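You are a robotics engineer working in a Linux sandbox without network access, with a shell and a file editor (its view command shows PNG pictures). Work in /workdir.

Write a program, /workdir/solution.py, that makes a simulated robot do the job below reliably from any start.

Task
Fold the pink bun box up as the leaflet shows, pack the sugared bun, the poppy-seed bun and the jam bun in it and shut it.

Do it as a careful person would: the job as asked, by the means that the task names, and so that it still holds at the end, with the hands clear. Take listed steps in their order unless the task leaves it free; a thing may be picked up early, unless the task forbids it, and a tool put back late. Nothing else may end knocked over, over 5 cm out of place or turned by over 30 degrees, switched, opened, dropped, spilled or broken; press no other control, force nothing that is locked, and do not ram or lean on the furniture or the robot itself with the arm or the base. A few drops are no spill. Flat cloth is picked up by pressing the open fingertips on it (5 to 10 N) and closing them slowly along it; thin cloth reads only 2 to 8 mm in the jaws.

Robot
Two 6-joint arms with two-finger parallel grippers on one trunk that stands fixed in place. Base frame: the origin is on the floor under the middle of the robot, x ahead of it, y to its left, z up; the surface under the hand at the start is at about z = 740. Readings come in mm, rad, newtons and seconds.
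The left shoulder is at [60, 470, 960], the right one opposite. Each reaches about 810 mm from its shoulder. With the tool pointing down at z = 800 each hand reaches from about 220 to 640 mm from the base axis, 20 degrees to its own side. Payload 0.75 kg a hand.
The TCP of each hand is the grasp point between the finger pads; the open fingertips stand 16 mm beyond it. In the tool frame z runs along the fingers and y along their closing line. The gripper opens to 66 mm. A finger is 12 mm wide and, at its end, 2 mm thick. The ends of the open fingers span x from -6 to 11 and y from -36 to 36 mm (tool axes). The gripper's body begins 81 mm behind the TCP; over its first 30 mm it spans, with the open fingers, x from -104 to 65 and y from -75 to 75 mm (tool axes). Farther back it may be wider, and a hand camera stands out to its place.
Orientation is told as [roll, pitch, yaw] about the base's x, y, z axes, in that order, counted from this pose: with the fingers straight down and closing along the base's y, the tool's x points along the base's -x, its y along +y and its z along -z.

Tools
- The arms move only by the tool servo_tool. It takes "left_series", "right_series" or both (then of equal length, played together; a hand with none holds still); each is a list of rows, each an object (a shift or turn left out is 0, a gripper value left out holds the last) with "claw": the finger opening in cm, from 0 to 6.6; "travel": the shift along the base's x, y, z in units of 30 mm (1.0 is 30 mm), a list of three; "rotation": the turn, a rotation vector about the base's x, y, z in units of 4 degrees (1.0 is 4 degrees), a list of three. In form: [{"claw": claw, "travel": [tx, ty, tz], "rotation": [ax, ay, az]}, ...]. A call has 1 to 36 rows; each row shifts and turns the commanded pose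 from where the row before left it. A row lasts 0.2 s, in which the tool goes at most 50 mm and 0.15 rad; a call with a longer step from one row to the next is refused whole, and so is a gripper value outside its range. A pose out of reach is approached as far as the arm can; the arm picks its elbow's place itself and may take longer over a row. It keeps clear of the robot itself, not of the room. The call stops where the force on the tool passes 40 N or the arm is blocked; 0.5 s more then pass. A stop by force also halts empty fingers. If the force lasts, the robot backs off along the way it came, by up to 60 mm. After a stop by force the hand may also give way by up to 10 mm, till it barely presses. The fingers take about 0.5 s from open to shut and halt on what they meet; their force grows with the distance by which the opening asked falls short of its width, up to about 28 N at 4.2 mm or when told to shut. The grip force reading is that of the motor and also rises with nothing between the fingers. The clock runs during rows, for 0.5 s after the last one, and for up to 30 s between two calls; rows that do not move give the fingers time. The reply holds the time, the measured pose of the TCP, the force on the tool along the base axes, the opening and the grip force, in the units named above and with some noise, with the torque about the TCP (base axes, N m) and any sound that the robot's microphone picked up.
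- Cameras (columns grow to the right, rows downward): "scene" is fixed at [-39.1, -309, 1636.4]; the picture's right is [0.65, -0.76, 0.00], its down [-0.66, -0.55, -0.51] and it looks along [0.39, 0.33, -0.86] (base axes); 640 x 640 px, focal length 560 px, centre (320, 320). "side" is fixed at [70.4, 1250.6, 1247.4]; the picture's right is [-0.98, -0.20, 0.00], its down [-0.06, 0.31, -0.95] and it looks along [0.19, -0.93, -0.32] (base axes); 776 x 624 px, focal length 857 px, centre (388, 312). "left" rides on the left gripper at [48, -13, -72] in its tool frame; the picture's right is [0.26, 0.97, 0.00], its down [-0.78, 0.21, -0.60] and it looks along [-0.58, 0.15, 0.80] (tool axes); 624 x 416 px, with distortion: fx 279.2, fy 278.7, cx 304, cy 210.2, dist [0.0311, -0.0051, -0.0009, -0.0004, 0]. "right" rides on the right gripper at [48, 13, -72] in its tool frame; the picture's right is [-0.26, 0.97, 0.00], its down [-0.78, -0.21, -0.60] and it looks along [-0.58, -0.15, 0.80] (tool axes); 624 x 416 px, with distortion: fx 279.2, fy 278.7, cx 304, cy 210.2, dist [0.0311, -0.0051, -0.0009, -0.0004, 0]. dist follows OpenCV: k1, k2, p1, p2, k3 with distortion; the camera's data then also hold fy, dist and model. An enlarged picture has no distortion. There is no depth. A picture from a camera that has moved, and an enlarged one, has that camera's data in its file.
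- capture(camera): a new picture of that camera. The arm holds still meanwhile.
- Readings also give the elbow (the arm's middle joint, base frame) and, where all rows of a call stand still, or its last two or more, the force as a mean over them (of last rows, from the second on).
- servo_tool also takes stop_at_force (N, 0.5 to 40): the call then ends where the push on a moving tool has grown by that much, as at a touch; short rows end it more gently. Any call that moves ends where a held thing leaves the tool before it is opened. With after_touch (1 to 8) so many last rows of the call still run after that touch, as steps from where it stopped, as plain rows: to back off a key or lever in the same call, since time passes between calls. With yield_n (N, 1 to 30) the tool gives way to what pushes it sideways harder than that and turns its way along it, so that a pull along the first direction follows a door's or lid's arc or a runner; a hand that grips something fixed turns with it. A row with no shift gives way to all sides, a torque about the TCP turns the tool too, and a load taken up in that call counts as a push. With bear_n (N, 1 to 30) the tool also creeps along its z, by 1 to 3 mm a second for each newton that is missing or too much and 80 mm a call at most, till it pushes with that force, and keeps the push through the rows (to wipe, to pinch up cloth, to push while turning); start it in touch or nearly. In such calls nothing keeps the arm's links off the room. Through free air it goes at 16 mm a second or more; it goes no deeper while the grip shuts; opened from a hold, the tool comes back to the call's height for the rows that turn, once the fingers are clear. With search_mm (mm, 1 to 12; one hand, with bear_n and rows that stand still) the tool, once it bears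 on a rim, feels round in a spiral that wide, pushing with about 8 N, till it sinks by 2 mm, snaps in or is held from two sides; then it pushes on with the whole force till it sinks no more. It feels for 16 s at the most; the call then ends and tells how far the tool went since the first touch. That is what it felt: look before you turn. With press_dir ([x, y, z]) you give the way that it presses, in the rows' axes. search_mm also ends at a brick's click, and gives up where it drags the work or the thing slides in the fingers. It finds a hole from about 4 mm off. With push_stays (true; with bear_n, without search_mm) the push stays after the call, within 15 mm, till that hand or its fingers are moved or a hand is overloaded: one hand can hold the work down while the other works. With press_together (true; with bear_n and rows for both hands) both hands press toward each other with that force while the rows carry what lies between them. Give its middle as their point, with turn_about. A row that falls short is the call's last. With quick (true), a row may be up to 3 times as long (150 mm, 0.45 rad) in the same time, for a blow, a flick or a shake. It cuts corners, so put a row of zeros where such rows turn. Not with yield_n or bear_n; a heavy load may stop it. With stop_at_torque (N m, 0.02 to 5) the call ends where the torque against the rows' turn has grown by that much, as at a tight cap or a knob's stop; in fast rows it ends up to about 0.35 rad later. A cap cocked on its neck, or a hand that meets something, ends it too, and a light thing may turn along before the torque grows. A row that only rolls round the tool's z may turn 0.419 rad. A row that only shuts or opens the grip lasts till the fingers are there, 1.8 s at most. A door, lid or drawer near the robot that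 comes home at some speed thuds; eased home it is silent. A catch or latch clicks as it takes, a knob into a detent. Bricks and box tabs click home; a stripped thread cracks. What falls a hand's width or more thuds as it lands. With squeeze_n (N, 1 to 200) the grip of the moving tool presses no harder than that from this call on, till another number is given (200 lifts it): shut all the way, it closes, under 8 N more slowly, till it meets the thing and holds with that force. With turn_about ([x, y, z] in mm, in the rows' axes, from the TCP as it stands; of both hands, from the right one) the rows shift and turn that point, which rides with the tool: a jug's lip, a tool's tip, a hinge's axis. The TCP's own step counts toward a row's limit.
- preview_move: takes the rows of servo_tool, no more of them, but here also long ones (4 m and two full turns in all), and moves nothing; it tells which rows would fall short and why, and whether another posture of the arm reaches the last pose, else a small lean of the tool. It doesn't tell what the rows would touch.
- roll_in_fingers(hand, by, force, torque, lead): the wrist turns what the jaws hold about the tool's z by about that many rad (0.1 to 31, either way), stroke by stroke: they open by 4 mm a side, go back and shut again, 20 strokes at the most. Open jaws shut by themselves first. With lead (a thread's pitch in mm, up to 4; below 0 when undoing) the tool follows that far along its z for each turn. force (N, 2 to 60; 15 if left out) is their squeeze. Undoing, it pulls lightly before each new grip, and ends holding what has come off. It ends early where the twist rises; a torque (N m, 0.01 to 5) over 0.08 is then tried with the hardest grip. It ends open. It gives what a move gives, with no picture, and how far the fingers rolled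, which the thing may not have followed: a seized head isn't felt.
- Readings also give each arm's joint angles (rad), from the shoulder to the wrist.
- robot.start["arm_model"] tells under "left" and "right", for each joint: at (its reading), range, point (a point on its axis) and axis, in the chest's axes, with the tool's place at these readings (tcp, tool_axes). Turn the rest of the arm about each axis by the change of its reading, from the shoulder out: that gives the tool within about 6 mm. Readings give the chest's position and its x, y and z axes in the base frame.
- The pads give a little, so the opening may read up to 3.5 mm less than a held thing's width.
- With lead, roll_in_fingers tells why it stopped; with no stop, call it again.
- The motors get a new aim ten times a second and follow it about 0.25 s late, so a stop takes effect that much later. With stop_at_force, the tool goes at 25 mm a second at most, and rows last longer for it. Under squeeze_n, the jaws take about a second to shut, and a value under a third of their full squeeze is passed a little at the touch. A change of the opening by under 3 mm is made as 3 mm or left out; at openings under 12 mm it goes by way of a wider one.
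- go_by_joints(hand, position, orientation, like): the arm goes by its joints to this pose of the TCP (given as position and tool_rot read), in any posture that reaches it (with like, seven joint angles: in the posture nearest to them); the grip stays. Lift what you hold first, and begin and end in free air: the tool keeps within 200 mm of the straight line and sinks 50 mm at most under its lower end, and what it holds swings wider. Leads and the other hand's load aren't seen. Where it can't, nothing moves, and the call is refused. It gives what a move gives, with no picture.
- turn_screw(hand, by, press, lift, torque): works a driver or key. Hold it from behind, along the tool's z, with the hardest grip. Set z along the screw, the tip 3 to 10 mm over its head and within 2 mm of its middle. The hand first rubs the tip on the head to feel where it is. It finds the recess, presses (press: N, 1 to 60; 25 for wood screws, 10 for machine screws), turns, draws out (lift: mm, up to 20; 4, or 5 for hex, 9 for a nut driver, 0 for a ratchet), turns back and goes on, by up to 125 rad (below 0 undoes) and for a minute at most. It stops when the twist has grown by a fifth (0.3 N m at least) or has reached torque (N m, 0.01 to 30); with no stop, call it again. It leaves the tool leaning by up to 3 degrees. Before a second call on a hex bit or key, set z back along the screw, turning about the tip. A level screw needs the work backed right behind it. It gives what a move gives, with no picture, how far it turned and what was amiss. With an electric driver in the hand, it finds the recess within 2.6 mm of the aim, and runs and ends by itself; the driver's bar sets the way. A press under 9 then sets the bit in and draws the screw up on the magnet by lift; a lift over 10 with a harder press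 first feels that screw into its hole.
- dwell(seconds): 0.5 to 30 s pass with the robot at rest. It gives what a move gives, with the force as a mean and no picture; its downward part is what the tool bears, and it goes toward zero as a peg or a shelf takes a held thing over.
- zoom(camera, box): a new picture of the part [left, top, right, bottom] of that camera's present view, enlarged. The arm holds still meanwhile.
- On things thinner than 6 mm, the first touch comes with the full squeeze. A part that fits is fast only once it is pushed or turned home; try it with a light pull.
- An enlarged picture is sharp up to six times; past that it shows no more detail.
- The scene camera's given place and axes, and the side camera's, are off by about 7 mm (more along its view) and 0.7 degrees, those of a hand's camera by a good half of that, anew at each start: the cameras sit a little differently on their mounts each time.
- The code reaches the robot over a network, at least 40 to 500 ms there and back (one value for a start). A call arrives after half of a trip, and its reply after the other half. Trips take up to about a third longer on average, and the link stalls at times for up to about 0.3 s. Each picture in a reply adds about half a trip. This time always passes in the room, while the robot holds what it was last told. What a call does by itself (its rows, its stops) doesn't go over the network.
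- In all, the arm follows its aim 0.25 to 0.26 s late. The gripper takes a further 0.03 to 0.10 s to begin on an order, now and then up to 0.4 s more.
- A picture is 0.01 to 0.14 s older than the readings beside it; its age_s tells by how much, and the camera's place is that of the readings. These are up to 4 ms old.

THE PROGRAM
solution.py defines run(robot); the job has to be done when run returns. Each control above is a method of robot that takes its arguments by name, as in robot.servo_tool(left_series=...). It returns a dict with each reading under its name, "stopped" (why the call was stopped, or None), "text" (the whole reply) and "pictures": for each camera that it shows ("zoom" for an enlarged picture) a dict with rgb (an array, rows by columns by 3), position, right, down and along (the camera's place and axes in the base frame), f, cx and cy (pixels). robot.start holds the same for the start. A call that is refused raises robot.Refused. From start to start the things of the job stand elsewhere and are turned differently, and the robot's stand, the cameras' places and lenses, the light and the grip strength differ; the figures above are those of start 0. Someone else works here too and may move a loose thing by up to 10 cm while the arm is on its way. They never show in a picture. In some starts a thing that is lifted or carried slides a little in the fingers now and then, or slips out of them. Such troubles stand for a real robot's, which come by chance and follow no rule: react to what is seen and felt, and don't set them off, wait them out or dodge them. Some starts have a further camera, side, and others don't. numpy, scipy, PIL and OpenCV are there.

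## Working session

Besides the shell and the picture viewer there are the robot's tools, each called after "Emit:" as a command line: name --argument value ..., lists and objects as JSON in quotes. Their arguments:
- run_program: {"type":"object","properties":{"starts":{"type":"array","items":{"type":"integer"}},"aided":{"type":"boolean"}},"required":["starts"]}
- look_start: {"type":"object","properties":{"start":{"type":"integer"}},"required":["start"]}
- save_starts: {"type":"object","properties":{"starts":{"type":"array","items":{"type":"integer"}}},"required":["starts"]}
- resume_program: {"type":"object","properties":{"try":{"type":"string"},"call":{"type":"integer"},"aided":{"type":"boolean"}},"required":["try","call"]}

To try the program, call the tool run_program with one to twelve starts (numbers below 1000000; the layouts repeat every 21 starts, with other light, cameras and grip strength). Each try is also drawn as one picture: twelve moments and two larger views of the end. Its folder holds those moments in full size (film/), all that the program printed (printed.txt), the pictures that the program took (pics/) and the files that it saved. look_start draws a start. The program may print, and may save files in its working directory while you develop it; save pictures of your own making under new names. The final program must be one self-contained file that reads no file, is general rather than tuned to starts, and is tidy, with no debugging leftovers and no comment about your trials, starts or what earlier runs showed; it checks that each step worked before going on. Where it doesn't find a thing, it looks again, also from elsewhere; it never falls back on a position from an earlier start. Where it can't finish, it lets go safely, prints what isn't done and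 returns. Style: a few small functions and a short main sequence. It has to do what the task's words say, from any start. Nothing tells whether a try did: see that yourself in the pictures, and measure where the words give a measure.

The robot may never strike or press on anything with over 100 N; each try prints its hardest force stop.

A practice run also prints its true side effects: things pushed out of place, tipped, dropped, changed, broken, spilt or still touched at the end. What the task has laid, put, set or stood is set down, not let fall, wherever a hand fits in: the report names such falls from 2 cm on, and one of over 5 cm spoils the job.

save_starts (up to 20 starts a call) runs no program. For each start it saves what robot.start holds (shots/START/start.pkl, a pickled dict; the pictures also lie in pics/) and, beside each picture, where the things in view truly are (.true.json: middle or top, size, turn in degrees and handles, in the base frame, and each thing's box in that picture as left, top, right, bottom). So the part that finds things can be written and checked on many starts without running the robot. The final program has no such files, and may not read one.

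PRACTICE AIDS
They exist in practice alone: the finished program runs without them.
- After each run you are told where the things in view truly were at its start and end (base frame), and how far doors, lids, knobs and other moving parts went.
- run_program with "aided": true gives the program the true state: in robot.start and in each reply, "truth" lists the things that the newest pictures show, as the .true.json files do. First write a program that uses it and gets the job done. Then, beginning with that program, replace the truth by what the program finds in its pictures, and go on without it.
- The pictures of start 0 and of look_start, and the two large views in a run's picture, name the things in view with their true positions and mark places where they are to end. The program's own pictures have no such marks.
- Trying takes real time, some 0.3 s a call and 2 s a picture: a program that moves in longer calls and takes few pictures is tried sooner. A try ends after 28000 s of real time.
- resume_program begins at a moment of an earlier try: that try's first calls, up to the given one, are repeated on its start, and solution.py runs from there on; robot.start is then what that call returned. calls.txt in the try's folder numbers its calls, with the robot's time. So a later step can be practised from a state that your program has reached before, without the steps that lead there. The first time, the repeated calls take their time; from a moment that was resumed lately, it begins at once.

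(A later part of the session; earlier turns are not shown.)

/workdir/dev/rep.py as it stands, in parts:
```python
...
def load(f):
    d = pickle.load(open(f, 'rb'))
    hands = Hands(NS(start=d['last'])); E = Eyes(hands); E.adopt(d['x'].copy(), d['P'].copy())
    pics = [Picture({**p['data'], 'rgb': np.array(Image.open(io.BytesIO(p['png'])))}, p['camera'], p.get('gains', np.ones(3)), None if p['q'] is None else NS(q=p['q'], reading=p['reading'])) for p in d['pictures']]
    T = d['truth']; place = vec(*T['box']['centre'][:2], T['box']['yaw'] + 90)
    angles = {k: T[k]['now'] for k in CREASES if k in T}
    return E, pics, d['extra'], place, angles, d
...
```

```bash
cd /workdir; cat > dev/bunsum.py <<'E'
import pickle,numpy as np,collections
R,TRUE=pickle.load(open('/tmp/bun.pkl','rb'))
C=collections.Counter(); bad=[]
for f,start,cam,res in R:
    for v,r in zip('ON',res):
        for k,(s,b,near) in r.items():
            T=TRUE[start%21]; inbox=np.hypot(b[0]-355,(b[1]-55)/2.2)<55
            cls='miss' if s<=0.4 else 'ok' if np.linalg.norm((b-T[k])[:2])<45 else 'inbox' if inbox else 'WRONG'
            C[cam,k,cls,v]+=1
            if cls=='WRONG': bad.append((v,f[14:],k,round(s,2),b.round(),round(near,2),[o for o in T if np.linalg.norm((b-T[o])[:2])<45]))
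for cam in ('right','scene'):
    for k in ('sugared','poppy-seed','jam'): print(cam,k,{c:(C[cam,k,c,'O'],C[cam,k,c,'N']) for c in ('ok','miss','inbox','WRONG')})
for b in sorted(bad,key=lambda b:b[:2])[:70]: print(*b)
E
python3 dev/bunsum.py
```

```text
right sugared {'ok': (355, 356), 'miss': (285, 285), 'inbox': (3, 3), 'WRONG': (2, 1)}
right poppy-seed {'ok': (447, 447), 'miss': (76, 76), 'inbox': (112, 112), 'WRONG': (10, 10)}
right jam {'ok': (540, 541), 'miss': (83, 84), 'inbox': (0, 0), 'WRONG': (22, 20)}
scene sugared {'ok': (523, 520), 'miss': (92, 99), 'inbox': (10, 10), 'WRONG': (25, 21)}
scene poppy-seed {'ok': (513, 513), 'miss': (114, 114), 'inbox': (5, 5), 'WRONG': (18, 18)}
scene jam {'ok': (524, 524), 'miss': (108, 108), 'inbox': (1, 1), 'WRONG': (17, 17)}
N 092_start105/pics/480_scene.png sugared 0.44 [ 400. -396.  762.] 0.0 []
N 092_start115/pics/867_scene.png sugared 0.4 [ 244. -454.  762.] 0.0 []
N 093_start133/pics/082_scene.png sugared 1.08 [453. -54. 762.] 0.0 []
N 093_start133/pics/082_scene.png poppy-seed 0.77 [ 514. -120.  762.] 0.0 []
N 093_start133/pics/082_scene.png jam 0.6 [ 578. -182.  762.] 0.53 []
N 093_start133/pics/117_scene.png sugared 1.06 [459. -47. 762.] 0.0 []
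N 093_start133/pics/117_scene.png poppy-seed 0.73 [ 519. -113.  762.] 0.0 []
N 093_start133/pics/117_scene.png jam 0.67 [ 579. -178.  762.] 0.25 []
N 093_start133/pics/154_scene.png sugared 1.05 [460. -44. 762.] 0.0 []
N 093_start133/pics/154_scene.png poppy-seed 0.72 [ 520. -112.  762.] 0.0 []
N 093_start133/pics/154_scene.png jam 0.67 [ 580. -176.  762.] 0.13 []
N 093_start133/pics/165_scene.png sugared 1.07 [460. -42. 762.] 0.0 []
N 093_start133/pics/165_scene.png poppy-seed 0.75 [ 520. -112.  762.] 0.0 []
N 093_start133/pics/165_scene.png jam 0.64 [ 580. -174.  762.] 0.11 []
N 093_start140/pics/703_scene.png poppy-seed 0.5 [ 524. -204.  762.] 0.0 ['sugared']
N 093_start140/pics/717_right.png poppy-seed 0.95 [ 504. -222.  762.] 0.0 ['sugared']
N 093_start140/pics/725_scene.png poppy-seed 0.92 [ 524. -202.  762.] 0.0 ['sugared']
N 093_start146/pics/006_right.png poppy-seed 0.49 [ 546. -272.  762.] 0.49 []
N 093_start146/pics/006_right.png jam 0.41 [ 498. -347.  762.] 0.35 []
N 093_start146/pics/040_right.png poppy-seed 0.41 [ 552. -269.  762.] 0.31 []
N 093_start146/pics/716_right.png poppy-seed 0.44 [ 552. -269.  762.] 0.29 []
N 093_start146/pics/745_right.png poppy-seed 0.45 [ 552. -269.  762.] 0.26 []
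N 096_start156/pics/726_scene.png sugared 0.53 [ 411. -474.  762.] 0.47 []
N 098_start171/pics/1077_right.png jam 0.4 [ 585. -137.  762.] 0.4 []
N 102_start189/pics/531_scene.png sugared 0.62 [ 492. -138.  762.] 0.0 []
N 103_start195/pics/652_scene.png sugared 0.54 [ 518. -384.  762.] 0.15 ['jam']
N 105_start302/pics/008_scene.png jam 0.5 [ 414. -364.  762.] 0.41 []
N 105_start302/pics/686_scene.png sugared 0.42 [ 334. -220.  762.] 0.32 []
N 105_start308/pics/476_scene.png poppy-seed 0.49 [ 468. -532.  762.] 0.41 []
N 105_start308/pics/476_scene.png jam 0.47 [ 459. -536.  762.] 0.25 []
N 105_start308/pics/565_scene.png poppy-seed 0.49 [ 468. -530.  762.] 0.4 []
N 105_start308/pics/565_scene.png jam 0.45 [ 459. -534.  762.] 0.25 []
N 105_start308/pics/623_scene.png poppy-seed 0.5 [ 468. -530.  762.] 0.41 []
N 105_start308/pics/623_scene.png jam 0.45 [ 459. -534.  762.] 0.24 []
N 105_start308/pics/658_scene.png poppy-seed 0.49 [ 468. -530.  762.] 0.37 []
N 105_start308/pics/658_scene.png jam 0.44 [ 459. -536.  762.] 0.23 []
N 106_start314/pics/006_right.png poppy-seed 0.47 [ 544. -275.  762.] 0.45 []
N 106_start315/pics/601_scene.png sugared 0.44 [ 300. -394.  762.] 0.0 []
N 106_start318/pics/049_right.png jam 0.44 [ 585. -134.  762.] 0.41 []
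N 106_start318/pics/754_right.png jam 0.41 [ 586. -136.  762.] 0.37 []
N 106_start318/pics/824_right.png jam 0.42 [ 586. -136.  762.] 0.39 []
N 107_start210/pics/643_scene.png poppy-seed 0.52 [ 366. -490.  762.] 0.0 []
N 107_start213/pics/049_right.png jam 0.46 [ 588. -137.  762.] 0.42 []
N 107_start213/pics/1046_right.png jam 0.44 [ 588. -138.  762.] 0.39 []
N 107_start213/pics/795_right.png jam 0.45 [ 588. -138.  762.] 0.4 []
N 107_start213/pics/884_scene.png sugared 0.45 [ 420. -406.  762.] 0.0 []
N 107_start213/pics/887_right.png jam 0.48 [ 588. -138.  762.] 0.43 []
N 107_start214/pics/008_scene.png jam 0.42 [ 372. -536.  762.] 0.01 []
N 107_start214/pics/1107_right.png jam 0.83 [ 399. -184.  762.] 0.79 []
N 107_start215/pics/008_scene.png jam 0.5 [ 306. -401.  762.] 0.25 []
N 107_start215/pics/1033_right.png poppy-seed 0.94 [ 339. -191.  762.] 0.0 []
N 107_start215/pics/874_scene.png poppy-seed 0.41 [ 405. -216.  762.] 0.4 ['sugared']
N 107_start220/pics/908_scene.png sugared 0.82 [ 258. -168.  762.] 0.31 ['jam']
N 107_start220/pics/967_right.png sugared 0.57 [ 424. -131.  762.] 0.0 []
N 109_start235/pics/008_scene.png sugared 1.1 [ 549. -266.  762.] 1.07 []
N 109_start235/pics/008_scene.png poppy-seed 0.43 [ 378. -534.  762.] 0.3 []
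N 109_start235/pics/642_scene.png sugared 1.12 [ 549. -266.  762.] 1.09 []
N 109_start235/pics/676_scene.png sugared 1.12 [ 549. -266.  762.] 1.09 []
N 109_start235/pics/735_scene.png sugared 1.13 [ 549. -266.  762.] 1.1 []
N 109_start235/pics/798_scene.png sugared 1.12 [ 549. -266.  762.] 1.1 []
N 109_start243/pics/890_scene.png poppy-seed 0.43 [ 430. -532.  762.] 0.01 []
N 109_start243/pics/890_scene.png jam 0.76 [ 520. -344.  762.] 0.0 ['poppy-seed']
N 110_start230/pics/050_right.png poppy-seed 0.47 [ 552. -264.  762.] 0.38 []
N 110_start230/pics/050_right.png jam 0.41 [ 502. -340.  762.] 0.37 []
N 110_start230/pics/770_right.png poppy-seed 0.51 [ 552. -264.  762.] 0.43 []
N 110_start230/pics/770_right.png jam 0.43 [ 502. -340.  762.] 0.38 []
N 110_start230/pics/824_right.png poppy-seed 0.49 [ 552. -264.  762.] 0.39 []
N 110_start230/pics/824_right.png jam 0.43 [ 502. -340.  762.] 0.39 []
N 110_start230/pics/857_right.png jam 0.43 [ 502. -340.  762.] 0.39 []
N 110_start255/pics/007_right.png jam 0.47 [ 586. -142.  762.] 0.46 []
```

```bash
cd /workdir; python3 - <<'E'
import pickle,numpy as np,collections
R,TRUE=pickle.load(open('/tmp/bun.pkl','rb'))
S=collections.defaultdict(list)
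for f,start,cam,res in R:
    for k,(s,b,near) in res[1].items():
        T=TRUE[start%21]; inbox=np.hypot(b[0]-355,(b[1]-55)/2.2)<55; d=np.linalg.norm((b-T[k])[:2])
        other=[o for o in T if o!=k and np.linalg.norm((b-T[o])[:2])<35]
        if s>0.3: S[cam,k,'ok' if d<45 else 'inbox' if inbox else 'wrong' if near<0.25 or other else 'off'].append((s,f[14:]))
for k,v in sorted(S.items()): print(k,len(v),np.percentile([x[0] for x in v],[0,5,25,50,75,95,100]).round(2), [x[1].replace('/pics','') for x in sorted(v)[-4:]] if k[2] in('wrong','inbox') else '')
E
```

```text
('right', 'jam', 'off') 23 [0.3  0.37 0.41 0.42 0.44 0.48 0.83] 
('right', 'jam', 'ok') 559 [0.3  0.42 0.69 0.83 0.89 0.93 0.95] 
('right', 'jam', 'wrong') 9 [0.33 0.33 0.33 0.35 0.36 0.79 0.81] ['106_start314/822_right.png', '093_start146/779_right.png', '114_start327/942_right.png', '114_start321/932_right.png']
('right', 'poppy-seed', 'inbox') 112 [0.48 0.59 0.63 0.67 0.7  0.75 0.8 ] ['107_start214/1107_right.png', '103_start204/859_right.png', '114_start331/808_right.png', '102_start187/811_right.png']
('right', 'poppy-seed', 'off') 9 [0.38 0.39 0.44 0.47 0.49 0.5  0.51] 
('right', 'poppy-seed', 'ok') 467 [0.3  0.45 0.81 0.9  0.93 0.95 0.98] 
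('right', 'poppy-seed', 'wrong') 4 [0.37 0.37 0.37 0.66 0.94 0.95 0.95] ['106_start314/792_right.png', '106_start314/759_right.png', '107_start215/1033_right.png', '093_start140/717_right.png']
('right', 'sugared', 'inbox') 4 [0.32 0.38 0.62 0.72 0.72 0.73 0.73] ['110_start224/757_right.png', '107_start212/896_right.png', '107_start213/887_right.png', '107_start212/889_right.png']
('right', 'sugared', 'ok') 367 [0.3  0.56 0.82 0.89 0.98 1.07 1.09] 
('right', 'sugared', 'wrong') 5 [0.31 0.32 0.34 0.34 0.38 0.53 0.57] ['102_start187/811_right.png', '110_start225/812_right.png', '110_start225/781_right.png', '107_start220/967_right.png']
('scene', 'jam', 'inbox') 2 [0.32 0.33 0.34 0.36 0.38 0.4  0.4 ] ['093_start132/703_scene.png', '096_start156/944_scene.png']
('scene', 'jam', 'off') 9 [0.5  0.5  0.6  0.91 0.91 0.91 0.91] 
('scene', 'jam', 'ok') 539 [0.31 0.5  0.81 0.89 0.93 0.95 0.97] 
('scene', 'jam', 'wrong') 9 [0.33 0.37 0.44 0.45 0.64 0.72 0.76] ['105_start308/476_scene.png', '093_start133/165_scene.png', '093_start133/154_scene.png', '109_start243/890_scene.png']
('scene', 'poppy-seed', 'inbox') 5 [0.49 0.53 0.69 0.75 0.87 0.87 0.88] ['092_start115/867_scene.png', '102_start185/862_scene.png', '107_start210/890_scene.png', '093_start145/674_scene.png']
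('scene', 'poppy-seed', 'off') 11 [0.33 0.37 0.46 0.49 0.87 0.93 0.93] 
('scene', 'poppy-seed', 'ok') 524 [0.32 0.56 0.85 0.92 0.94 0.96 0.97] 
('scene', 'poppy-seed', 'wrong') 11 [0.3  0.3  0.37 0.52 0.74 0.85 0.92] ['093_start133/117_scene.png', '093_start133/165_scene.png', '093_start133/082_scene.png', '093_start140/725_scene.png']
('scene', 'sugared', 'inbox') 10 [0.61 0.66 0.8  0.88 0.91 1.04 1.08] ['093_start140/703_scene.png', '097_start170/889_scene.png', '098_start182/899_scene.png', '093_start132/703_scene.png']
('scene', 'sugared', 'off') 11 [0.36 0.39 0.64 0.76 1.12 1.12 1.13] 
('scene', 'sugared', 'ok') 528 [0.3  0.63 0.84 0.96 1.06 1.18 1.33] 
('scene', 'sugared', 'wrong') 18 [0.3  0.3  0.3  0.44 0.77 1.07 1.08] ['093_start133/154_scene.png', '093_start133/117_scene.png', '093_start133/165_scene.png', '093_start133/082_scene.png']
```

```bash
cd /workdir; cat dev/bun.py; cat mk.sh; wc -l dev/*.py final.py
```

```text
BUN_RADIUS, BUN_HEIGHT, PLATTER = 25.5, 24, 10
BUN_CELL = 1.5
BUN_GRID = np.moveaxis(np.mgrid[180:760:BUN_CELL, -560:240:BUN_CELL, 0:1][..., 0], 0, -1)
NEIGHBOURS = (np.mgrid[-26:27, -26:27].T @ [1, 1j]).T * BUN_CELL


def ring(inner, outer):
    weights = np.clip(np.minimum(abs(NEIGHBOURS) - inner, outer - abs(NEIGHBOURS)) / BUN_CELL + 0.5, 0, 1)
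    return weights / weights.sum()


class Platter:
    """The oblong platter, as told by the row of buns on it."""

    def __init__(self, buns):
        self.middle = np.mean(buns, 0)
        along = np.linalg.svd(buns - self.middle)[2][0]
        self.along = along * np.sign(along[0])
        self.across = np.cross(UP, self.along)

    def gap(self, points):
        """How far the nearest of the points lies outside its edge; below zero if one lies within."""
        return (np.abs((points - self.middle) @ np.c_[self.along, self.across]) - (130, 52)).max(-1).min()


class Plan:
    """A picture laid out over the table, to find buns that stand at a given height. Each map has a value for each cell."""

    def __init__(self, picture, view, floor):
        self.picture, self.view, self.floor = picture, view, floor
        cast = np.median(picture.yellow[(picture.grey > 90) & (picture.pink < 0.1)])
        self.tan = np.clip((picture.yellow - cast - 0.05) / 0.12, 0, 1)

    def laid_out(self, image, height):
        """The image as it lies on a level above the floor, and where that level is seen."""
        points = BUN_GRID + UP * (self.floor + height)
        pixels = self.picture.project(points, self.view).astype(np.float32)
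        seen = cv2.remap(self.picture.dark, pixels, None, cv2.INTER_NEAREST, borderValue=1) == 0
        seen &= (points - self.view[0]) @ self.view[1][:, 2] > 30
        return cv2.remap(np.float32(image), pixels, None, cv2.INTER_LINEAR), np.float32(seen)

    @staticmethod
    def ring_mean(image, seen, *radii):
        """The mean of what is seen on a ring round each cell, and how much of that ring is seen."""
        total, part = (cv2.filter2D(each, -1, ring(*radii), borderType=cv2.BORDER_CONSTANT) for each in (image * seen, seen))
        return total / np.maximum(part, 0.05), part

    def rims(self):
        """From afar, a bun shows a tan rim with nothing tan round it."""
        crust, seen = self.laid_out(self.tan, BUN_HEIGHT / 2)
        rim = self.ring_mean(crust, seen, BUN_RADIUS - 3.5, BUN_RADIUS)[0]
        crust = self.laid_out(self.tan, 5)[0] * self.laid_out(self.tan, BUN_HEIGHT - 5)[0]
        close = self.ring_mean(crust, seen, BUN_RADIUS + 0.5, BUN_RADIUS + 5.5)[0]
        beyond, part = self.ring_mean(crust, seen, BUN_RADIUS + 6, BUN_RADIUS + 11)
        return np.maximum(rim - close - beyond * 2.5, 0) * np.clip(part * 3 - 1.3, 0, 1)

    def circles(self):
        """From close above, a bun shows a round outline."""
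        image, seen = self.laid_out(np.log(cv2.GaussianBlur(self.picture.colour, (0, 0), 1) + 20), BUN_HEIGHT / 2 + 3)
        slope = cv2.Sobel(image, -1, 0, 1) + 1j * cv2.Sobel(image, -1, 1, 0)
        edge = (slope ** 2).sum(2) / ((abs(slope) ** 2).sum(2) + 0.06) * seen
        circle = ring(BUN_RADIUS - 2, BUN_RADIUS + 2.5) * np.exp(2j * np.angle(NEIGHBOURS))
        return cv2.filter2D(edge.real, -1, circle.real) + cv2.filter2D(edge.imag, -1, circle.imag)

    def tops(self):
        """The buns differ by their tops: white, brown, or with a red spot."""
        brown = self.ring_mean(*self.laid_out(self.tan, BUN_HEIGHT - 1), 12, 17)[0]
        red = self.ring_mean(*self.laid_out((self.picture.pink > 0.5) & (self.tan < 0.5), BUN_HEIGHT - 1), -2, 15)[0]
        coloured = self.ring_mean(*self.laid_out(np.maximum(self.tan, self.picture.card), BUN_HEIGHT - 1), 12, 17)[0]
        jam = np.minimum(red / 0.2, 1)
        return {'sugared': np.clip(2 - 5 * coloured, 0, 2) * (1 - jam), 'poppy-seed': brown * (1 - jam), 'jam': jam}

    def best(self, fit):
        return BUN_GRID[np.unravel_index(fit.argmax(), fit.shape)] + UP * (self.floor + BUN_HEIGHT / 2)
#!/bin/bash
# mk.sh 'python lines' [run-folder step]
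cat dev/core.py dev/eye.py dev/bun.py dev/rig.py dev/ops.py dev/lid.py dev/main.py > final.py
cat final.py dev/dbg.py > solution.py; echo -e "$1" >> solution.py
if [ -n "$2" ]; then python3 - "$2" "$3" <<'P'
import sys,base64,glob,pickle
d=glob.glob(f'runs/{sys.argv[1]}')[0];b=open(f'{d}/ck_{sys.argv[2]}.pkl','rb').read()
open('solution.py','a').write(f"\nRESUME = {base64.b64encode(b)!r}\n")
print(d,'call',pickle.loads(b)['calls'])
P
fi
python3 -m py_compile solution.py
    11 dev/b1.py
    32 dev/backstat.py
    12 dev/bump.py
    76 dev/bun.py
    13 dev/bunsum.py
    40 dev/buntest.py
    17 dev/cast.py
    36 dev/cast2.py
   339 dev/core.py
    21 dev/d1.py
     8 dev/d2.py
   165 dev/dbg.py
     9 dev/e1.py
    29 dev/e10.py
    18 dev/e2.py
    22 dev/e3.py
    29 dev/e4.py
    32 dev/e5.py
    29 dev/e6.py
    12 dev/e7.py
    40 dev/e8.py
    20 dev/e9.py
   368 dev/eye.py
    48 dev/fault.py
    29 dev/feas.py
    71 dev/geo.py
    15 dev/hue.py
    16 dev/kin0.py
     3 dev/lagstat.py
     7 dev/lay.py
    97 dev/lib0.py
   248 dev/lid.py
    17 dev/lockstat.py
   134 dev/main.py
     3 dev/off.py
   314 dev/ops.py
    10 dev/ovl.py
    25 dev/park.py
    14 dev/pinstat.py
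    23 dev/plan.py
     9 dev/r1.py
     9 dev/r2.py
     9 dev/r3.py
    12 dev/r4.py
     7 dev/r5.py
    11 dev/refuse.py
    31 dev/rep.py
   327 dev/rig.py
    17 dev/s1.py
    21 dev/s2.py
    29 dev/s3.py
    12 dev/s4.py
    44 dev/s5.py
    37 dev/s6.py
   103 dev/s7.py
    14 dev/s7_b.py
   113 dev/s7_old.py
     8 dev/sub.py
    33 dev/sv.py
     6 dev/svfail.py
    18 dev/t1.py
    21 dev/t2.py
    27 dev/t3.py
    45 dev/t4.py
    17 dev/t5.py
    16 dev/t6.py
    26 dev/t7.py
     7 dev/t8.py
     9 dev/t9.py
    19 dev/top.py
    72 dev/vis0.py
   104 dev/x0.py
  1806 final.py
  5491 total
```

```bash
cd /workdir; cat dev/main.py; cat dev/eye.py
```

```text
# ---------------------------------------------------------------- the job

FIRST_EDGES = ['right inner', 'right back ear', 'front', 'left back ear']


def lift_edges(rig):
    pull_clear(rig)
    for crease in FIRST_EDGES:
        if not raised(rig.box, crease):
            arrange(rig, drag, rig.flat_place, (6, 6, 3) if crease == FIRST_EDGES[0] else (15, 30, 8))
            pinch_up(rig, crease)


def fold_front(rig):
    if not rig.stays('front'):
        arrange(rig, drag, rig.flat_place, (25, 30, 12))
        sweep_over(rig, 'left', 'front', 158, 8, SWEEP_LEANS)
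        for side in SIDES:
            rig.eyes.expect(f'{side} front ear', -12, 3)
        rig.check('left', 'front')


def steady_box(rig, side):
    """Put the box where the work on one of its sides can be done; the left side is worked with the right wall held."""
    if side == 'right':
        arrange(rig, carry, np.maximum(rig.flat_place, (360, 196, 0)), (17, 14, 6))
    else:
        arrange(rig, carry, rig.packing_place, (12, 12, 6))
        take_wall(rig, 'right', 'right', 18)


def fold_back_ear(rig, side):
    if not rig.stays(f'{side} back ear'):
        steady_box(rig, 'right')
        sweep_over(rig, side, f'{side} back ear', 163, 1, SWEEP_LEANS[2:])
        rig.check(side, f'{side} back ear')


def fold_front_ear(rig, side):
    if not rig.stays(f'{side} front ear'):
        steady_box(rig, side)
        if side == 'right':
            take_wall(rig, 'left', 'front', 10)
        roll_ear(rig, side)


def crease_side(rig, side):
    steady_box(rig, side)
    pinch_up(rig, f'{side} inner')
    if side == 'right':
        hold(rig, 'left', 8)
    if not rig.stays(f'{side} inner'):
        crease_inner(rig, side)
    if not rig.stays(f'{side} outer'):
        crease_outer(rig, side)


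def close_side(rig, side):
    if side not in rig.locked or rig.box.angles[f'{side} outer'] < LOCKED[1]:
        rig.locked.discard(side)
        steady_box(rig, side)
        if side == 'right':
            raise_back(rig)
        lock_wall(rig, side)
    note_locked(rig, side)


def shut_lid(rig):
    if rig.box.angles['lid'] < 20:
        arrange(rig, carry, rig.packing_place, (15, 15, 7))
    if rig.box.angles['lid'] < 60:
        if rig.stays('left wing'):
            take_right_wing(rig, rig.box.angles['lid'], 0)
        else:
            fold_wings(rig)
        lead_tuck_in(rig)
    elif rig.stays('lid'):
        return
    else:
        rig.approach('left', lid_press(rig.box, rig.box.angles['lid'], 40), 20)
    press_lid(rig)


def steps():
    """Each step: what it does, how, and the creases that it works on."""
    yield 'find the blank and the buns', survey, None
    yield 'lift the edges of the flaps', lift_edges, FIRST_EDGES
    yield 'fold the front wall up', fold_front, ['front']
    for side in SIDES:
        yield f'fold the {side} back ear in', partial(fold_back_ear, side=side), [f'{side} back ear']
    for side, also in (('right', ['back']), ('left', [])):
        wall = [f'{side} outer', f'{side} inner']
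        yield f'fold the {side} front ear in', partial(fold_front_ear, side=side), [f'{side} front ear']
        yield f'crease the {side} side', partial(crease_side, side=side), wall
        yield f'lock the {side} wall', partial(close_side, side=side), [*also, *wall, f'{side} top']
    for kind in BUN_PLACES:
        yield f'pack the {kind} bun', partial(pack_bun, kind=kind), []
    yield 'shut the lid', shut_lid, ['lid', 'tuck', 'left wing', 'right wing']


def withdraw(rig):
    """Get both hands clear, whatever they were doing."""
    for name in (*SIDES, *SIDES):
        try:
            rig.park(name)
        except (Trouble, rig.robot.Refused):
            continue


def attempt(rig, step, creases):
    """Do a step; after trouble, withdraw, look at the box afresh and try again. Tells whether it worked."""
    rig.troubles = []
    for _ in range(5):
        try:
            if rig.troubles and creases is not None:
                rig.review(creases)
            step(rig)
            rig.park(*SIDES)
            return True
        except (Trouble, rig.robot.Refused) as trouble:
            rig.troubles.append(trouble)
            withdraw(rig)
    return False


def run(robot):
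    rig, job = Rig(robot), list(steps())
    for index, (_, step, creases) in enumerate(job):
        if not attempt(rig, step, creases):
            print(f'Stopped: {rig.troubles[-1]}. Not done: ' + ', '.join(text for text, *_ in job[index:]) + '.')
            return
    print('The box is folded, packed and shut.')


# ---------------------------------------------------------------- the box

# The blank's own frame: u runs from the front wall to the lid, v to the left.
# Each panel: parent, a point of its crease, the way it extends from there, and its outline (for v >= 0).
MIDDLE_PANELS = {
    'base': (None, (0, 0), (1, 0), [(53.5, 0), (53.5, 105.7), (-53.5, 105.7), (-53.5, 0)]),
    'front': ('base', (-53.5, 0), (-1, 0), [(-53.5, 0), (-53.5, 103.5), (-114.7, 103.5), (-114.7, 10.6), (-111, 9.9),
                                            (-107.3, 7.5), (-104.9, 4), (-104.1, 0)]),
    'back': ('base', (53.5, 0), (1, 0), [(115.4, 0), (115.4, 103.5), (53.5, 103.5), (53.5, 0)]),
    'lid': ('back', (115.4, 0), (1, 0), [(220, 0), (220, 98), (115.4, 98), (115.4, 0)]),
    'tuck': ('lid', (220, 0), (1, 0), [(276, 0), (276, 73), (274.4, 80.5), (269.5, 87), (262.5, 91.3), (255, 93),
                                       (220, 93), (220, 0)]),
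}
SIDE_PANELS = {
    'wing': ('lid', 98, [(215, 98), (195.5, 150.6), (162.3, 150.6), (149, 142.6), (137.5, 133.5), (128.2, 123.5),
                         (121.8, 113.5), (118.9, 106), (117, 98)]),
    'back ear': ('back', 103.5, [(113.4, 103.5), (112, 126.5), (97.5, 151.8), (61, 151.8), (55.3, 148.5), (55.3, 103.5)]),
    'front ear': ('front', 103.5, [(-55.3, 103.5), (-55.3, 148.5), (-61, 151.8), (-97.5, 151.8), (-112, 126.5),
                                   (-113.4, 103.5)]),
    'outer': ('base', 105.7, [(53.8, 105.7), (53.8, 167.8), (-53.8, 167.8), (-53.8, 105.7)]),
    'top': ('outer', 167.8, [(51, 167.8), (51, 172.9), (-51, 172.9), (-51, 167.8)]),
    'inner': ('top', 172.9, [(50.8, 172.9), (48, 231), (38, 231), (36.5, 232.8), (20, 232.8), (18, 231), (-18, 231),
                             (-20, 232.8), (-36.5, 232.8), (-38, 231), (-48, 231), (-50.8, 172.9)]),
}
SIDES = {'left': 1, 'right': -1}
CARD = 1.8


def panel_table():
    panels = {name: (parent, vec(*at, 0), vec(*out, 0), np.array(half + [(u, -v) for u, v in half[-2:0:-1]], float))
              for name, (parent, at, out, half) in MIDDLE_PANELS.items()}
    for side, s in SIDES.items():
        for name, (parent, v, outline) in SIDE_PANELS.items():
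            parent = parent if parent in MIDDLE_PANELS else f'{side} {parent}'
            panels[f'{side} {name}'] = parent, vec(0, v * s, 0), vec(0, s, 0), (np.array(outline) * [1, s])[::s]
    return panels


PANELS = panel_table()
NAMES = list(PANELS)
CREASES = NAMES[1:]


def outline_samples(spacing=4.0):
    """Points along all panels' outlines: their panel, place and outward direction."""
    samples = []
    for index, (_, _, _, outline) in enumerate(PANELS.values()):
        for a, b in zip(outline, np.roll(outline, -1, 0)):
            count = max(1, int(np.linalg.norm(b - a) / spacing))
            out = unit(vec(b[1] - a[1], a[0] - b[0], 0))
            samples += [(index, np.r_[a + (b - a) * (k + 0.5) / count, 0], out) for k in range(count)]
    return [np.array(column) for column in zip(*samples)]


def panel_masks():
    masks = np.zeros((len(PANELS), 600, 600), np.uint8)
    for mask, (_, _, _, outline) in zip(masks, PANELS.values()):
        cv2.fillPoly(mask, [np.round((outline + 300) * 8).astype(np.int32)], 1, shift=3)
    return masks.astype(bool)


EDGE_PANEL, EDGE_POINT, EDGE_OUT = outline_samples()
EDGE_STARTS = np.flatnonzero(np.diff(EDGE_PANEL)) + 1
MASKS = panel_masks()
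FACE_CELLS = np.argwhere(MASKS[:, ::12, ::12])
FACE_PANEL, FACE_POINT = FACE_CELLS[:, 0], (FACE_CELLS[:, ::-1] * 12.0 - 300) * [1, 1, 0]


class Box:
    """The box at a place (x, y, heading) with its creases folded by the given angles."""

    def __init__(self, place, angles):
        self.place, self.angles = np.array(place, float), dict(angles)
        self.R, self.origin = about(UP, place[2]), vec(place[0], place[1], TABLE)
        self.u, self.v = self.R[:, 0], self.R[:, 1]
        frames = {'base': (self.R, self.origin + UP * CARD / 2)}
        for name in CREASES:
            parent, at, out, _ = PANELS[name]
            turn, (R, p) = rotation(vec(out[1], -out[0], 0) * np.radians(self.angles[name])), frames[parent]
            frames[name] = R @ turn, p + R @ (at - turn @ at)
        self.turns, self.shifts = (np.array(column) for column in zip(*frames.values()))

    def at(self, u, v, height=0.0):
        return self.origin + self.R @ vec(u, v, height)

    def on(self, panel, u, v, off=0.0):
        index = NAMES.index(panel)
        return self.shifts[index] + self.turns[index] @ vec(u, v, off)

    def folded(self, angles):
        return Box(self.place, {**self.angles, **angles})

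    def points(self, panels, flat):
        return np.einsum('nij,nj->ni', self.turns[panels], flat) + self.shifts[panels]

    def surface(self):
        return np.vstack([self.points(EDGE_PANEL, EDGE_POINT), self.points(FACE_PANEL, FACE_POINT)])

    def hits(self, eye, rays):
        """The nearest panel that each ray meets, or -1."""
        eyes, rays = np.einsum('kji,kj->ki', self.turns, eye - self.shifts), rays @ self.turns
        far = -eyes[:, None, 2] / np.where(np.abs(rays[..., 2]) > 1e-9, rays[..., 2], 1e-9)
        cell = np.clip(eyes[:, None, :2] + rays[..., :2] * far[..., None] + 300.5, 0, 599).astype(int)
        far = np.where(MASKS[np.arange(len(PANELS))[:, None], cell[..., 1], cell[..., 0]] & (far > 0), far, np.inf)
        return np.where(np.isfinite(far.min(0)), far.argmin(0), -1)


# ---------------------------------------------------------------- seeing

TABLE_TINT = vec(0.97, 1.018, 1.012)


def white_balance(rgb):
    """Gains that take a camera's colour cast off, from a wide view in which the table is the least pink thing."""
    colours = cv2.resize(rgb, None, fx=0.25, fy=0.25, interpolation=cv2.INTER_AREA).reshape(-1, 3)
    colours = colours[(colours.mean(1) > 75) & (colours.max(1) < 245)]
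    if len(colours) < 300:
        return np.ones(3)
    tints = colours / colours.mean(1, keepdims=True)
    order = np.argsort(tints[:, 0] - tints[:, 1])
    return TABLE_TINT / np.median(tints[order[len(order) // 20:len(order) // 3]], 0)


class Picture:
    """A picture with its lens, the camera's place as told, and maps of what is pink and what is the robot."""

    def __init__(self, data, camera, gains, arm=None):
        self.camera = camera
        self.f, self.centre = vec(data['f'], data.get('fy', data['f'])), vec(data['cx'], data['cy'])
        self.dist = np.array(data.get('dist', [0] * 5), float)
        U, _, V = np.linalg.svd(np.array([data['right'], data['down'], data['along']]).T)
        self.told = np.array(data['position'], float), U @ V
        self.q, self.reading = (arm.q, arm.reading) if arm else (None, None)
        self.colour = cv2.GaussianBlur(np.float32(np.minimum(data['rgb'] * gains, 255 * gains.min())), (0, 0), 0.7)
        self.grey = self.colour.mean(2)
        self.pink, self.yellow = (-np.diff(self.colour) / (self.grey[..., None] + 15)).transpose(2, 0, 1)
        dark = ((self.grey < 58) & (self.pink < 0.2)).astype(np.uint8)
        self.dark = cv2.dilate(cv2.morphologyEx(dark, cv2.MORPH_OPEN, np.ones((4, 4))), np.ones((3, 3)))
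        self.card = np.where(self.dark, 0, np.where((self.pink > 0.13) & (self.yellow < 0.35 * self.pink), 1.0, -1.0))
        self.coarse = cv2.resize(self.card, None, fx=0.5, fy=0.5, interpolation=cv2.INTER_AREA)

    def project(self, points, view):
        d = (points - view[0]) @ view[1]
        x, y = np.moveaxis(d[..., :2] / np.maximum(d[..., 2:], 10), -1, 0)
        k1, k2, p1, p2, _ = self.dist
        r = np.minimum(x * x + y * y, 3)
        gain = 1 + k1 * r + k2 * r * r
        return self.centre + self.f * np.stack([x * gain + 2 * p1 * x * y + p2 * (r + 2 * x * x),
                                                y * gain + p1 * (r + 2 * y * y) + 2 * p2 * x * y], -1)

    def rays(self, pixels, view):
        K = np.array([[self.f[0], 0, self.centre[0]], [0, self.f[1], self.centre[1]], [0, 0, 1]])
        flat = cv2.undistortPoints(np.asarray(pixels, float).reshape(-1, 1, 2), K, self.dist)[:, 0]
        return unit(np.c_[flat, np.ones(len(flat))] @ view[1].T)

    def pink_area(self, edge_points, view, near):
        """The area within the panels' outlines that is pink, less that which is not, as if it lay near a point."""
        mask = np.zeros(self.coarse.shape, np.uint8)
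        for outline in np.split((self.project(edge_points, view) * 4 - 2).astype(np.int32), EDGE_STARTS):
            cv2.fillPoly(mask, [outline], 1, shift=3)
        return cv2.mean(self.coarse, mask)[0] * cv2.countNonZero(mask) * (2 * np.linalg.norm(near - view[0]) / self.f[0]) ** 2

    def across(self, points, along, outward, view):
        """Where edge points show, and the outward normals of their edges in the picture."""
        pixels = self.project(points, view)
        normals = unit(self.project(points + along, view) - pixels)[:, ::-1] * [1, -1]
        return pixels, normals * np.sign(((self.project(points + outward, view) - pixels) * normals).sum(1))[:, None]

    def steps(self, image, pixels, normals, span):
        """How much the image falls at each half pixel along the normals, and where the robot is in the way."""
        offsets = np.arange(-span - 3, span + 3.01, 0.5)
        where = np.moveaxis((pixels[:, None] + normals[:, None] * offsets[:, None])[..., ::-1], -1, 0)
        kernel = -np.exp(-(np.arange(-6, 7) / 3) ** 2 / 2) * np.arange(-6, 7)
        fall = cv2.filter2D(map_coordinates(image, where, order=1, mode='nearest'), -1, kernel[None] / kernel[:6].sum())
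        hidden = cv2.dilate(map_coordinates(self.dark, where, order=0, cval=1), np.ones((1, 13)))
        return offsets[6:-6], fall[:, 6:-6], hidden[:, 6:-6] > 0


def strongest(offsets, strength):
    """The offset and height of each row's peak, the nearer ones preferred."""
    best = np.clip(np.argmax(strength * (1 - 0.5 * (offsets / offsets[-1]) ** 2), 1), 1, len(offsets) - 2)
    a, b, c = (strength[np.arange(len(best)), best + k] for k in (-1, 0, 1))
    return offsets[best] + 0.25 * np.clip((a - c) / np.minimum(a - 2 * b + c, -1e-6), -2, 2), b


def finger_edges(width):
    """Points on the edges of the two fingers in the tool's frame, with directions along and out of them."""
    edges = []
    for s in (1, -1):
        inner, outer = vec(-1.07, s * width / 2, 16), vec(8.7, s * (width / 2 + 2.3), 16)
        edges += [(inner + vec(k, 0, 0), vec(1, 0, 0), vec(0, -s, 1)) for k in np.linspace(1.5, 8.3, 5)]
        for start, along, out in ((inner, vec(-0.359, s * 0.098, -1), vec(-1, -s, 0)),
                                  (outer, vec(0.201, s * 0.43, -1), vec(1, s * 0.3, 0))):
            edges += [(start + along * k, along, out) for k in np.linspace(2, 30, 10)]
    return [np.array(column) for column in zip(*edges)]


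# One estimate holds the errors of both arms and the scene camera, the present picture's own error, and the box.
ERRORS = {'left': slice(0, 18), 'right': slice(18, 36), 'scene': slice(36, 42)}
SHAKE, PLACE, FOLDS = slice(42, 48), slice(48, 51), slice(51, 67)
WORK_AREA = 380, 150
BENEFIT_OF_DOUBT = 8
# How many pixels to either side an edge is looked for, round by round.
WIDE_SPANS = 24, 16, 10, 6, 3, 3
ARM_DOUBT = [25] * 6 + [8, 8, 8, 4, 4, 4] + [5, 5, 5, 4, 4, 4]


class Eyes:
    """Keeps the estimate up to date from the edges seen in pictures."""

    def __init__(self, hands):
        self.hands, self.robot, self.gains = hands, hands.robot, {}
        doubt = vec(*ARM_DOUBT, *ARM_DOUBT, 12, 12, 12, 8, 8, 12, *[1] * 6, 10, 10, 3, *[0.3] * 16)
        self.adopt(np.zeros(67), np.diag(doubt ** 2))
        self.x[PLACE] = *WORK_AREA, 0

    @property
    def box(self):
        return self.box_of(self.x)

    @staticmethod
    def box_of(x):
        return Box(x[PLACE], zip(CREASES, x[FOLDS]))

    def forget(self, part, doubt, value=None):
        self.P[part, :] = self.P[:, part] = 0
        index = np.arange(len(self.x))[part]
        self.P[index, index] = np.square(doubt)
        if value is not None:
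            self.x[part] = value

    def expect(self, crease, angle, doubt):
        self.forget(FOLDS.start + CREASES.index(crease), doubt, angle)

    def loosen(self, shift, turn):
        self.P[PLACE, PLACE] += np.diag(vec(shift, shift, turn) ** 2)

    def shoot(self, camera):
        data = self.robot.capture(camera=camera)['pictures'][camera]
        if camera not in self.gains:
            self.gains[camera] = white_balance(data['rgb'])
        return Picture(data, camera, self.gains[camera], self.hands.arms.get(camera))

    def view(self, picture, x=None, mount_only=False):
        """The true place and axes of the picture's camera."""
        x = self.x if x is None else x
        error, (p, R) = x[ERRORS[picture.camera]].reshape(-1, 6), picture.told
        own = error[-1] + (0 if mount_only else x[SHAKE])
        p, R = p + R @ own[3:], R @ rotation(own[:3] / 1000)
        if picture.q is None or mount_only:
            return p, R
        shift, turn = self.hands.arms[picture.camera].correction(picture.q, error)
        return picture.reading[0] + shift + turn @ (p - picture.reading[0]), turn @ R

    def fit(self, match, free, spans):
        """Bring the estimate into line with matched edges. Gives it, its covariance and the remaining misses."""
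        x, free = self.x.copy(), np.concatenate([np.arange(len(self.x))[part] for part in free])
        for span in spans:
            misses = match(x, span)
            miss, J = misses(x), []
            for i in free:
                J.append((misses(x + 0.1 * (np.arange(len(x)) == i)) - miss) / 0.1)
            J, noise = np.array(J).T, 0.6 + span / 4
            target, step = J @ (x - self.x)[free] - miss, (x - self.x)[free]
            for _ in range(6):
                weight = 1 / (noise ** 2 + (target - J @ step) ** 2 * 2) / 2
                H = J.T @ (J * weight[:, None])
                gain = self.P[:, free] @ np.linalg.inv(np.eye(len(free)) + H @ self.P[np.ix_(free, free)])
                x = self.x + gain @ (J.T @ (weight * target))
                step = (x - self.x)[free]
        P = self.P - gain @ H @ self.P[free]
        return x, (P + P.T) / 2, target - J @ step

    def state(self):
        return self.x.copy(), self.P.copy()

    def adopt(self, x, P):
        self.x, self.P = x, P
        for name, arm in self.hands.arms.items():
            arm.error = x[ERRORS[name]].reshape(3, 6)

    def find_fingers(self, picture, width):
        """The outline of the fingers tells how the camera sits on the hand."""
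        p, R = picture.reading
        points, along, out = (column @ R.T for column in finger_edges(width))

        def match(x, span):
            pixels, normals = picture.across(points + p, along, out, self.view(picture, x, True))
            offsets, fall, _ = picture.steps(np.minimum(picture.grey, 150), pixels, normals, span)
            found, height = strongest(offsets, -fall)
            seen, targets = height > 8, pixels + normals * found[:, None]
            return lambda y: ((picture.project(points + p, self.view(picture, y, True)) - targets) * normals).sum(1)[seen]

        mount = ERRORS[picture.camera].stop
        x, P, miss = self.fit(match, [slice(mount - 6, mount)], (30, 20, 10, 5, 3, 3))
        if (np.abs(miss) < 1).sum() < 30:
            return False
        self.adopt(x, P)
        return True

    def outline(self, picture, x):
        """The box's edge points that stand against the background, on whichever face lies outermost."""
        box, view = self.box_of(x), self.view(picture, x)
        turns = box.turns[EDGE_PANEL]
        points, out = box.points(EDGE_PANEL, EDGE_POINT), np.einsum('nij,nj->ni', turns, EDGE_OUT)
        pixels, normals = picture.across(points, np.cross(turns[..., 2], out), out, view)
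        face = np.sign(((picture.project(points + turns[..., 2], view) - pixels) * normals).sum(1))
        keep = np.flatnonzero(((pixels > 0) & (pixels < picture.grey.shape[::-1])).all(1) & ((points - view[0]) @ view[1][:, 2] > 30))
        if len(keep):
            margin = (1.5 + 1.5 * picture.f[0] / np.linalg.norm(points - view[0], axis=1))[keep, None] * normals[keep]
            inside, beyond = (box.hits(view[0], picture.rays(pixels[keep] + k * margin, view)) for k in (-1, 1))
            keep = keep[(inside == EDGE_PANEL[keep]) & (beyond < 0)]
        flat = EDGE_POINT[keep] + face[keep, None] * UP * CARD / 2
        return EDGE_PANEL[keep], flat, picture.project(box.points(EDGE_PANEL[keep], flat), view), normals[keep]

    def track(self, picture, spans=WIDE_SPANS):
        """Fit the box's outline. Tells whether enough of it was found where it should be."""
        self.forget(SHAKE, vec(1.5, 1.5, 1.5, 0.4, 0.4, 0.4), 0)
        self.shown = self.stray = 0

        def match(x, span):
            panels, flat, pixels, normals = self.outline(picture, x)
            if not len(panels):
                return lambda y: np.zeros(1)
            self.stray = (map_coordinates(picture.card, (pixels + normals * 5).T[::-1], order=0) > 0).sum()
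            offsets, fall, hidden = picture.steps(picture.pink, pixels, normals, span)
            found, height = strongest(offsets, fall * ~hidden)
            free = ~hidden[:, len(offsets) // 2]
            seen, self.shown = free & (height > 0.08), free.sum()
            panels, flat, targets, normals = panels[seen], flat[seen], (pixels + normals * found[:, None])[seen], normals[seen]
            return lambda y: ((picture.project(self.box_of(y).points(panels, flat), self.view(picture, y)) - targets) * normals).sum(1)

        x, P, miss = self.fit(match, [ERRORS[picture.camera], SHAKE, PLACE, FOLDS], spans)
        self.good = (np.abs(miss) < 1.5).sum()
        if self.good < max(30, self.shown * (0.6 if self.stray > 0.08 * self.good else 0.4)):
            return False
        self.adopt(x, P)
        return True

    def search(self, pictures, reach, turn, creases=()):
        """Shift, turn and fold the box till it best covers what is pink in the pictures. Gives the area covered."""
        box, views = self.box, [self.view(picture) for picture in pictures]
        start = np.r_[box.place, [np.clip(box.angles[crease], -8, 98) for crease in creases]]
        bounds = [(at - far, at + far) for at, far in zip(box.place, (reach, reach, turn))] + [(-10, 100)] * len(creases)

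        def cost(values):
            tried = Box(values[:3], {**box.angles, **dict(zip(creases, values[3:]))})
            points = tried.points(EDGE_PANEL, EDGE_POINT)
            covered = sum(picture.pink_area(points, view, box.origin) for picture, view in zip(pictures, views))
            return np.abs(values - start).sum() * BENEFIT_OF_DOUBT - covered

        best = differential_evolution(cost, bounds, x0=start, popsize=10, maxiter=40, tol=0, atol=30, seed=0, polish=False)
        gc.collect()
        self.forget(PLACE, vec(6, 6, 3), best.x[:3])
        for crease, angle in zip(creases, best.x[3:]):
            self.expect(crease, angle, 6)
        return -best.fun

    def find_blank(self, pictures):
        """Search the whole work area from several headings, since a blank covers much of itself when it is turned."""
        found = []
        for heading in range(-60, 61, 30):
            self.x[PLACE] = *WORK_AREA, heading
            found.append((self.search(pictures, 256, 20), tuple(self.x[PLACE])))
        self.x[PLACE] = max(found)[1]
        return any([self.track(picture) for picture in pictures])
```

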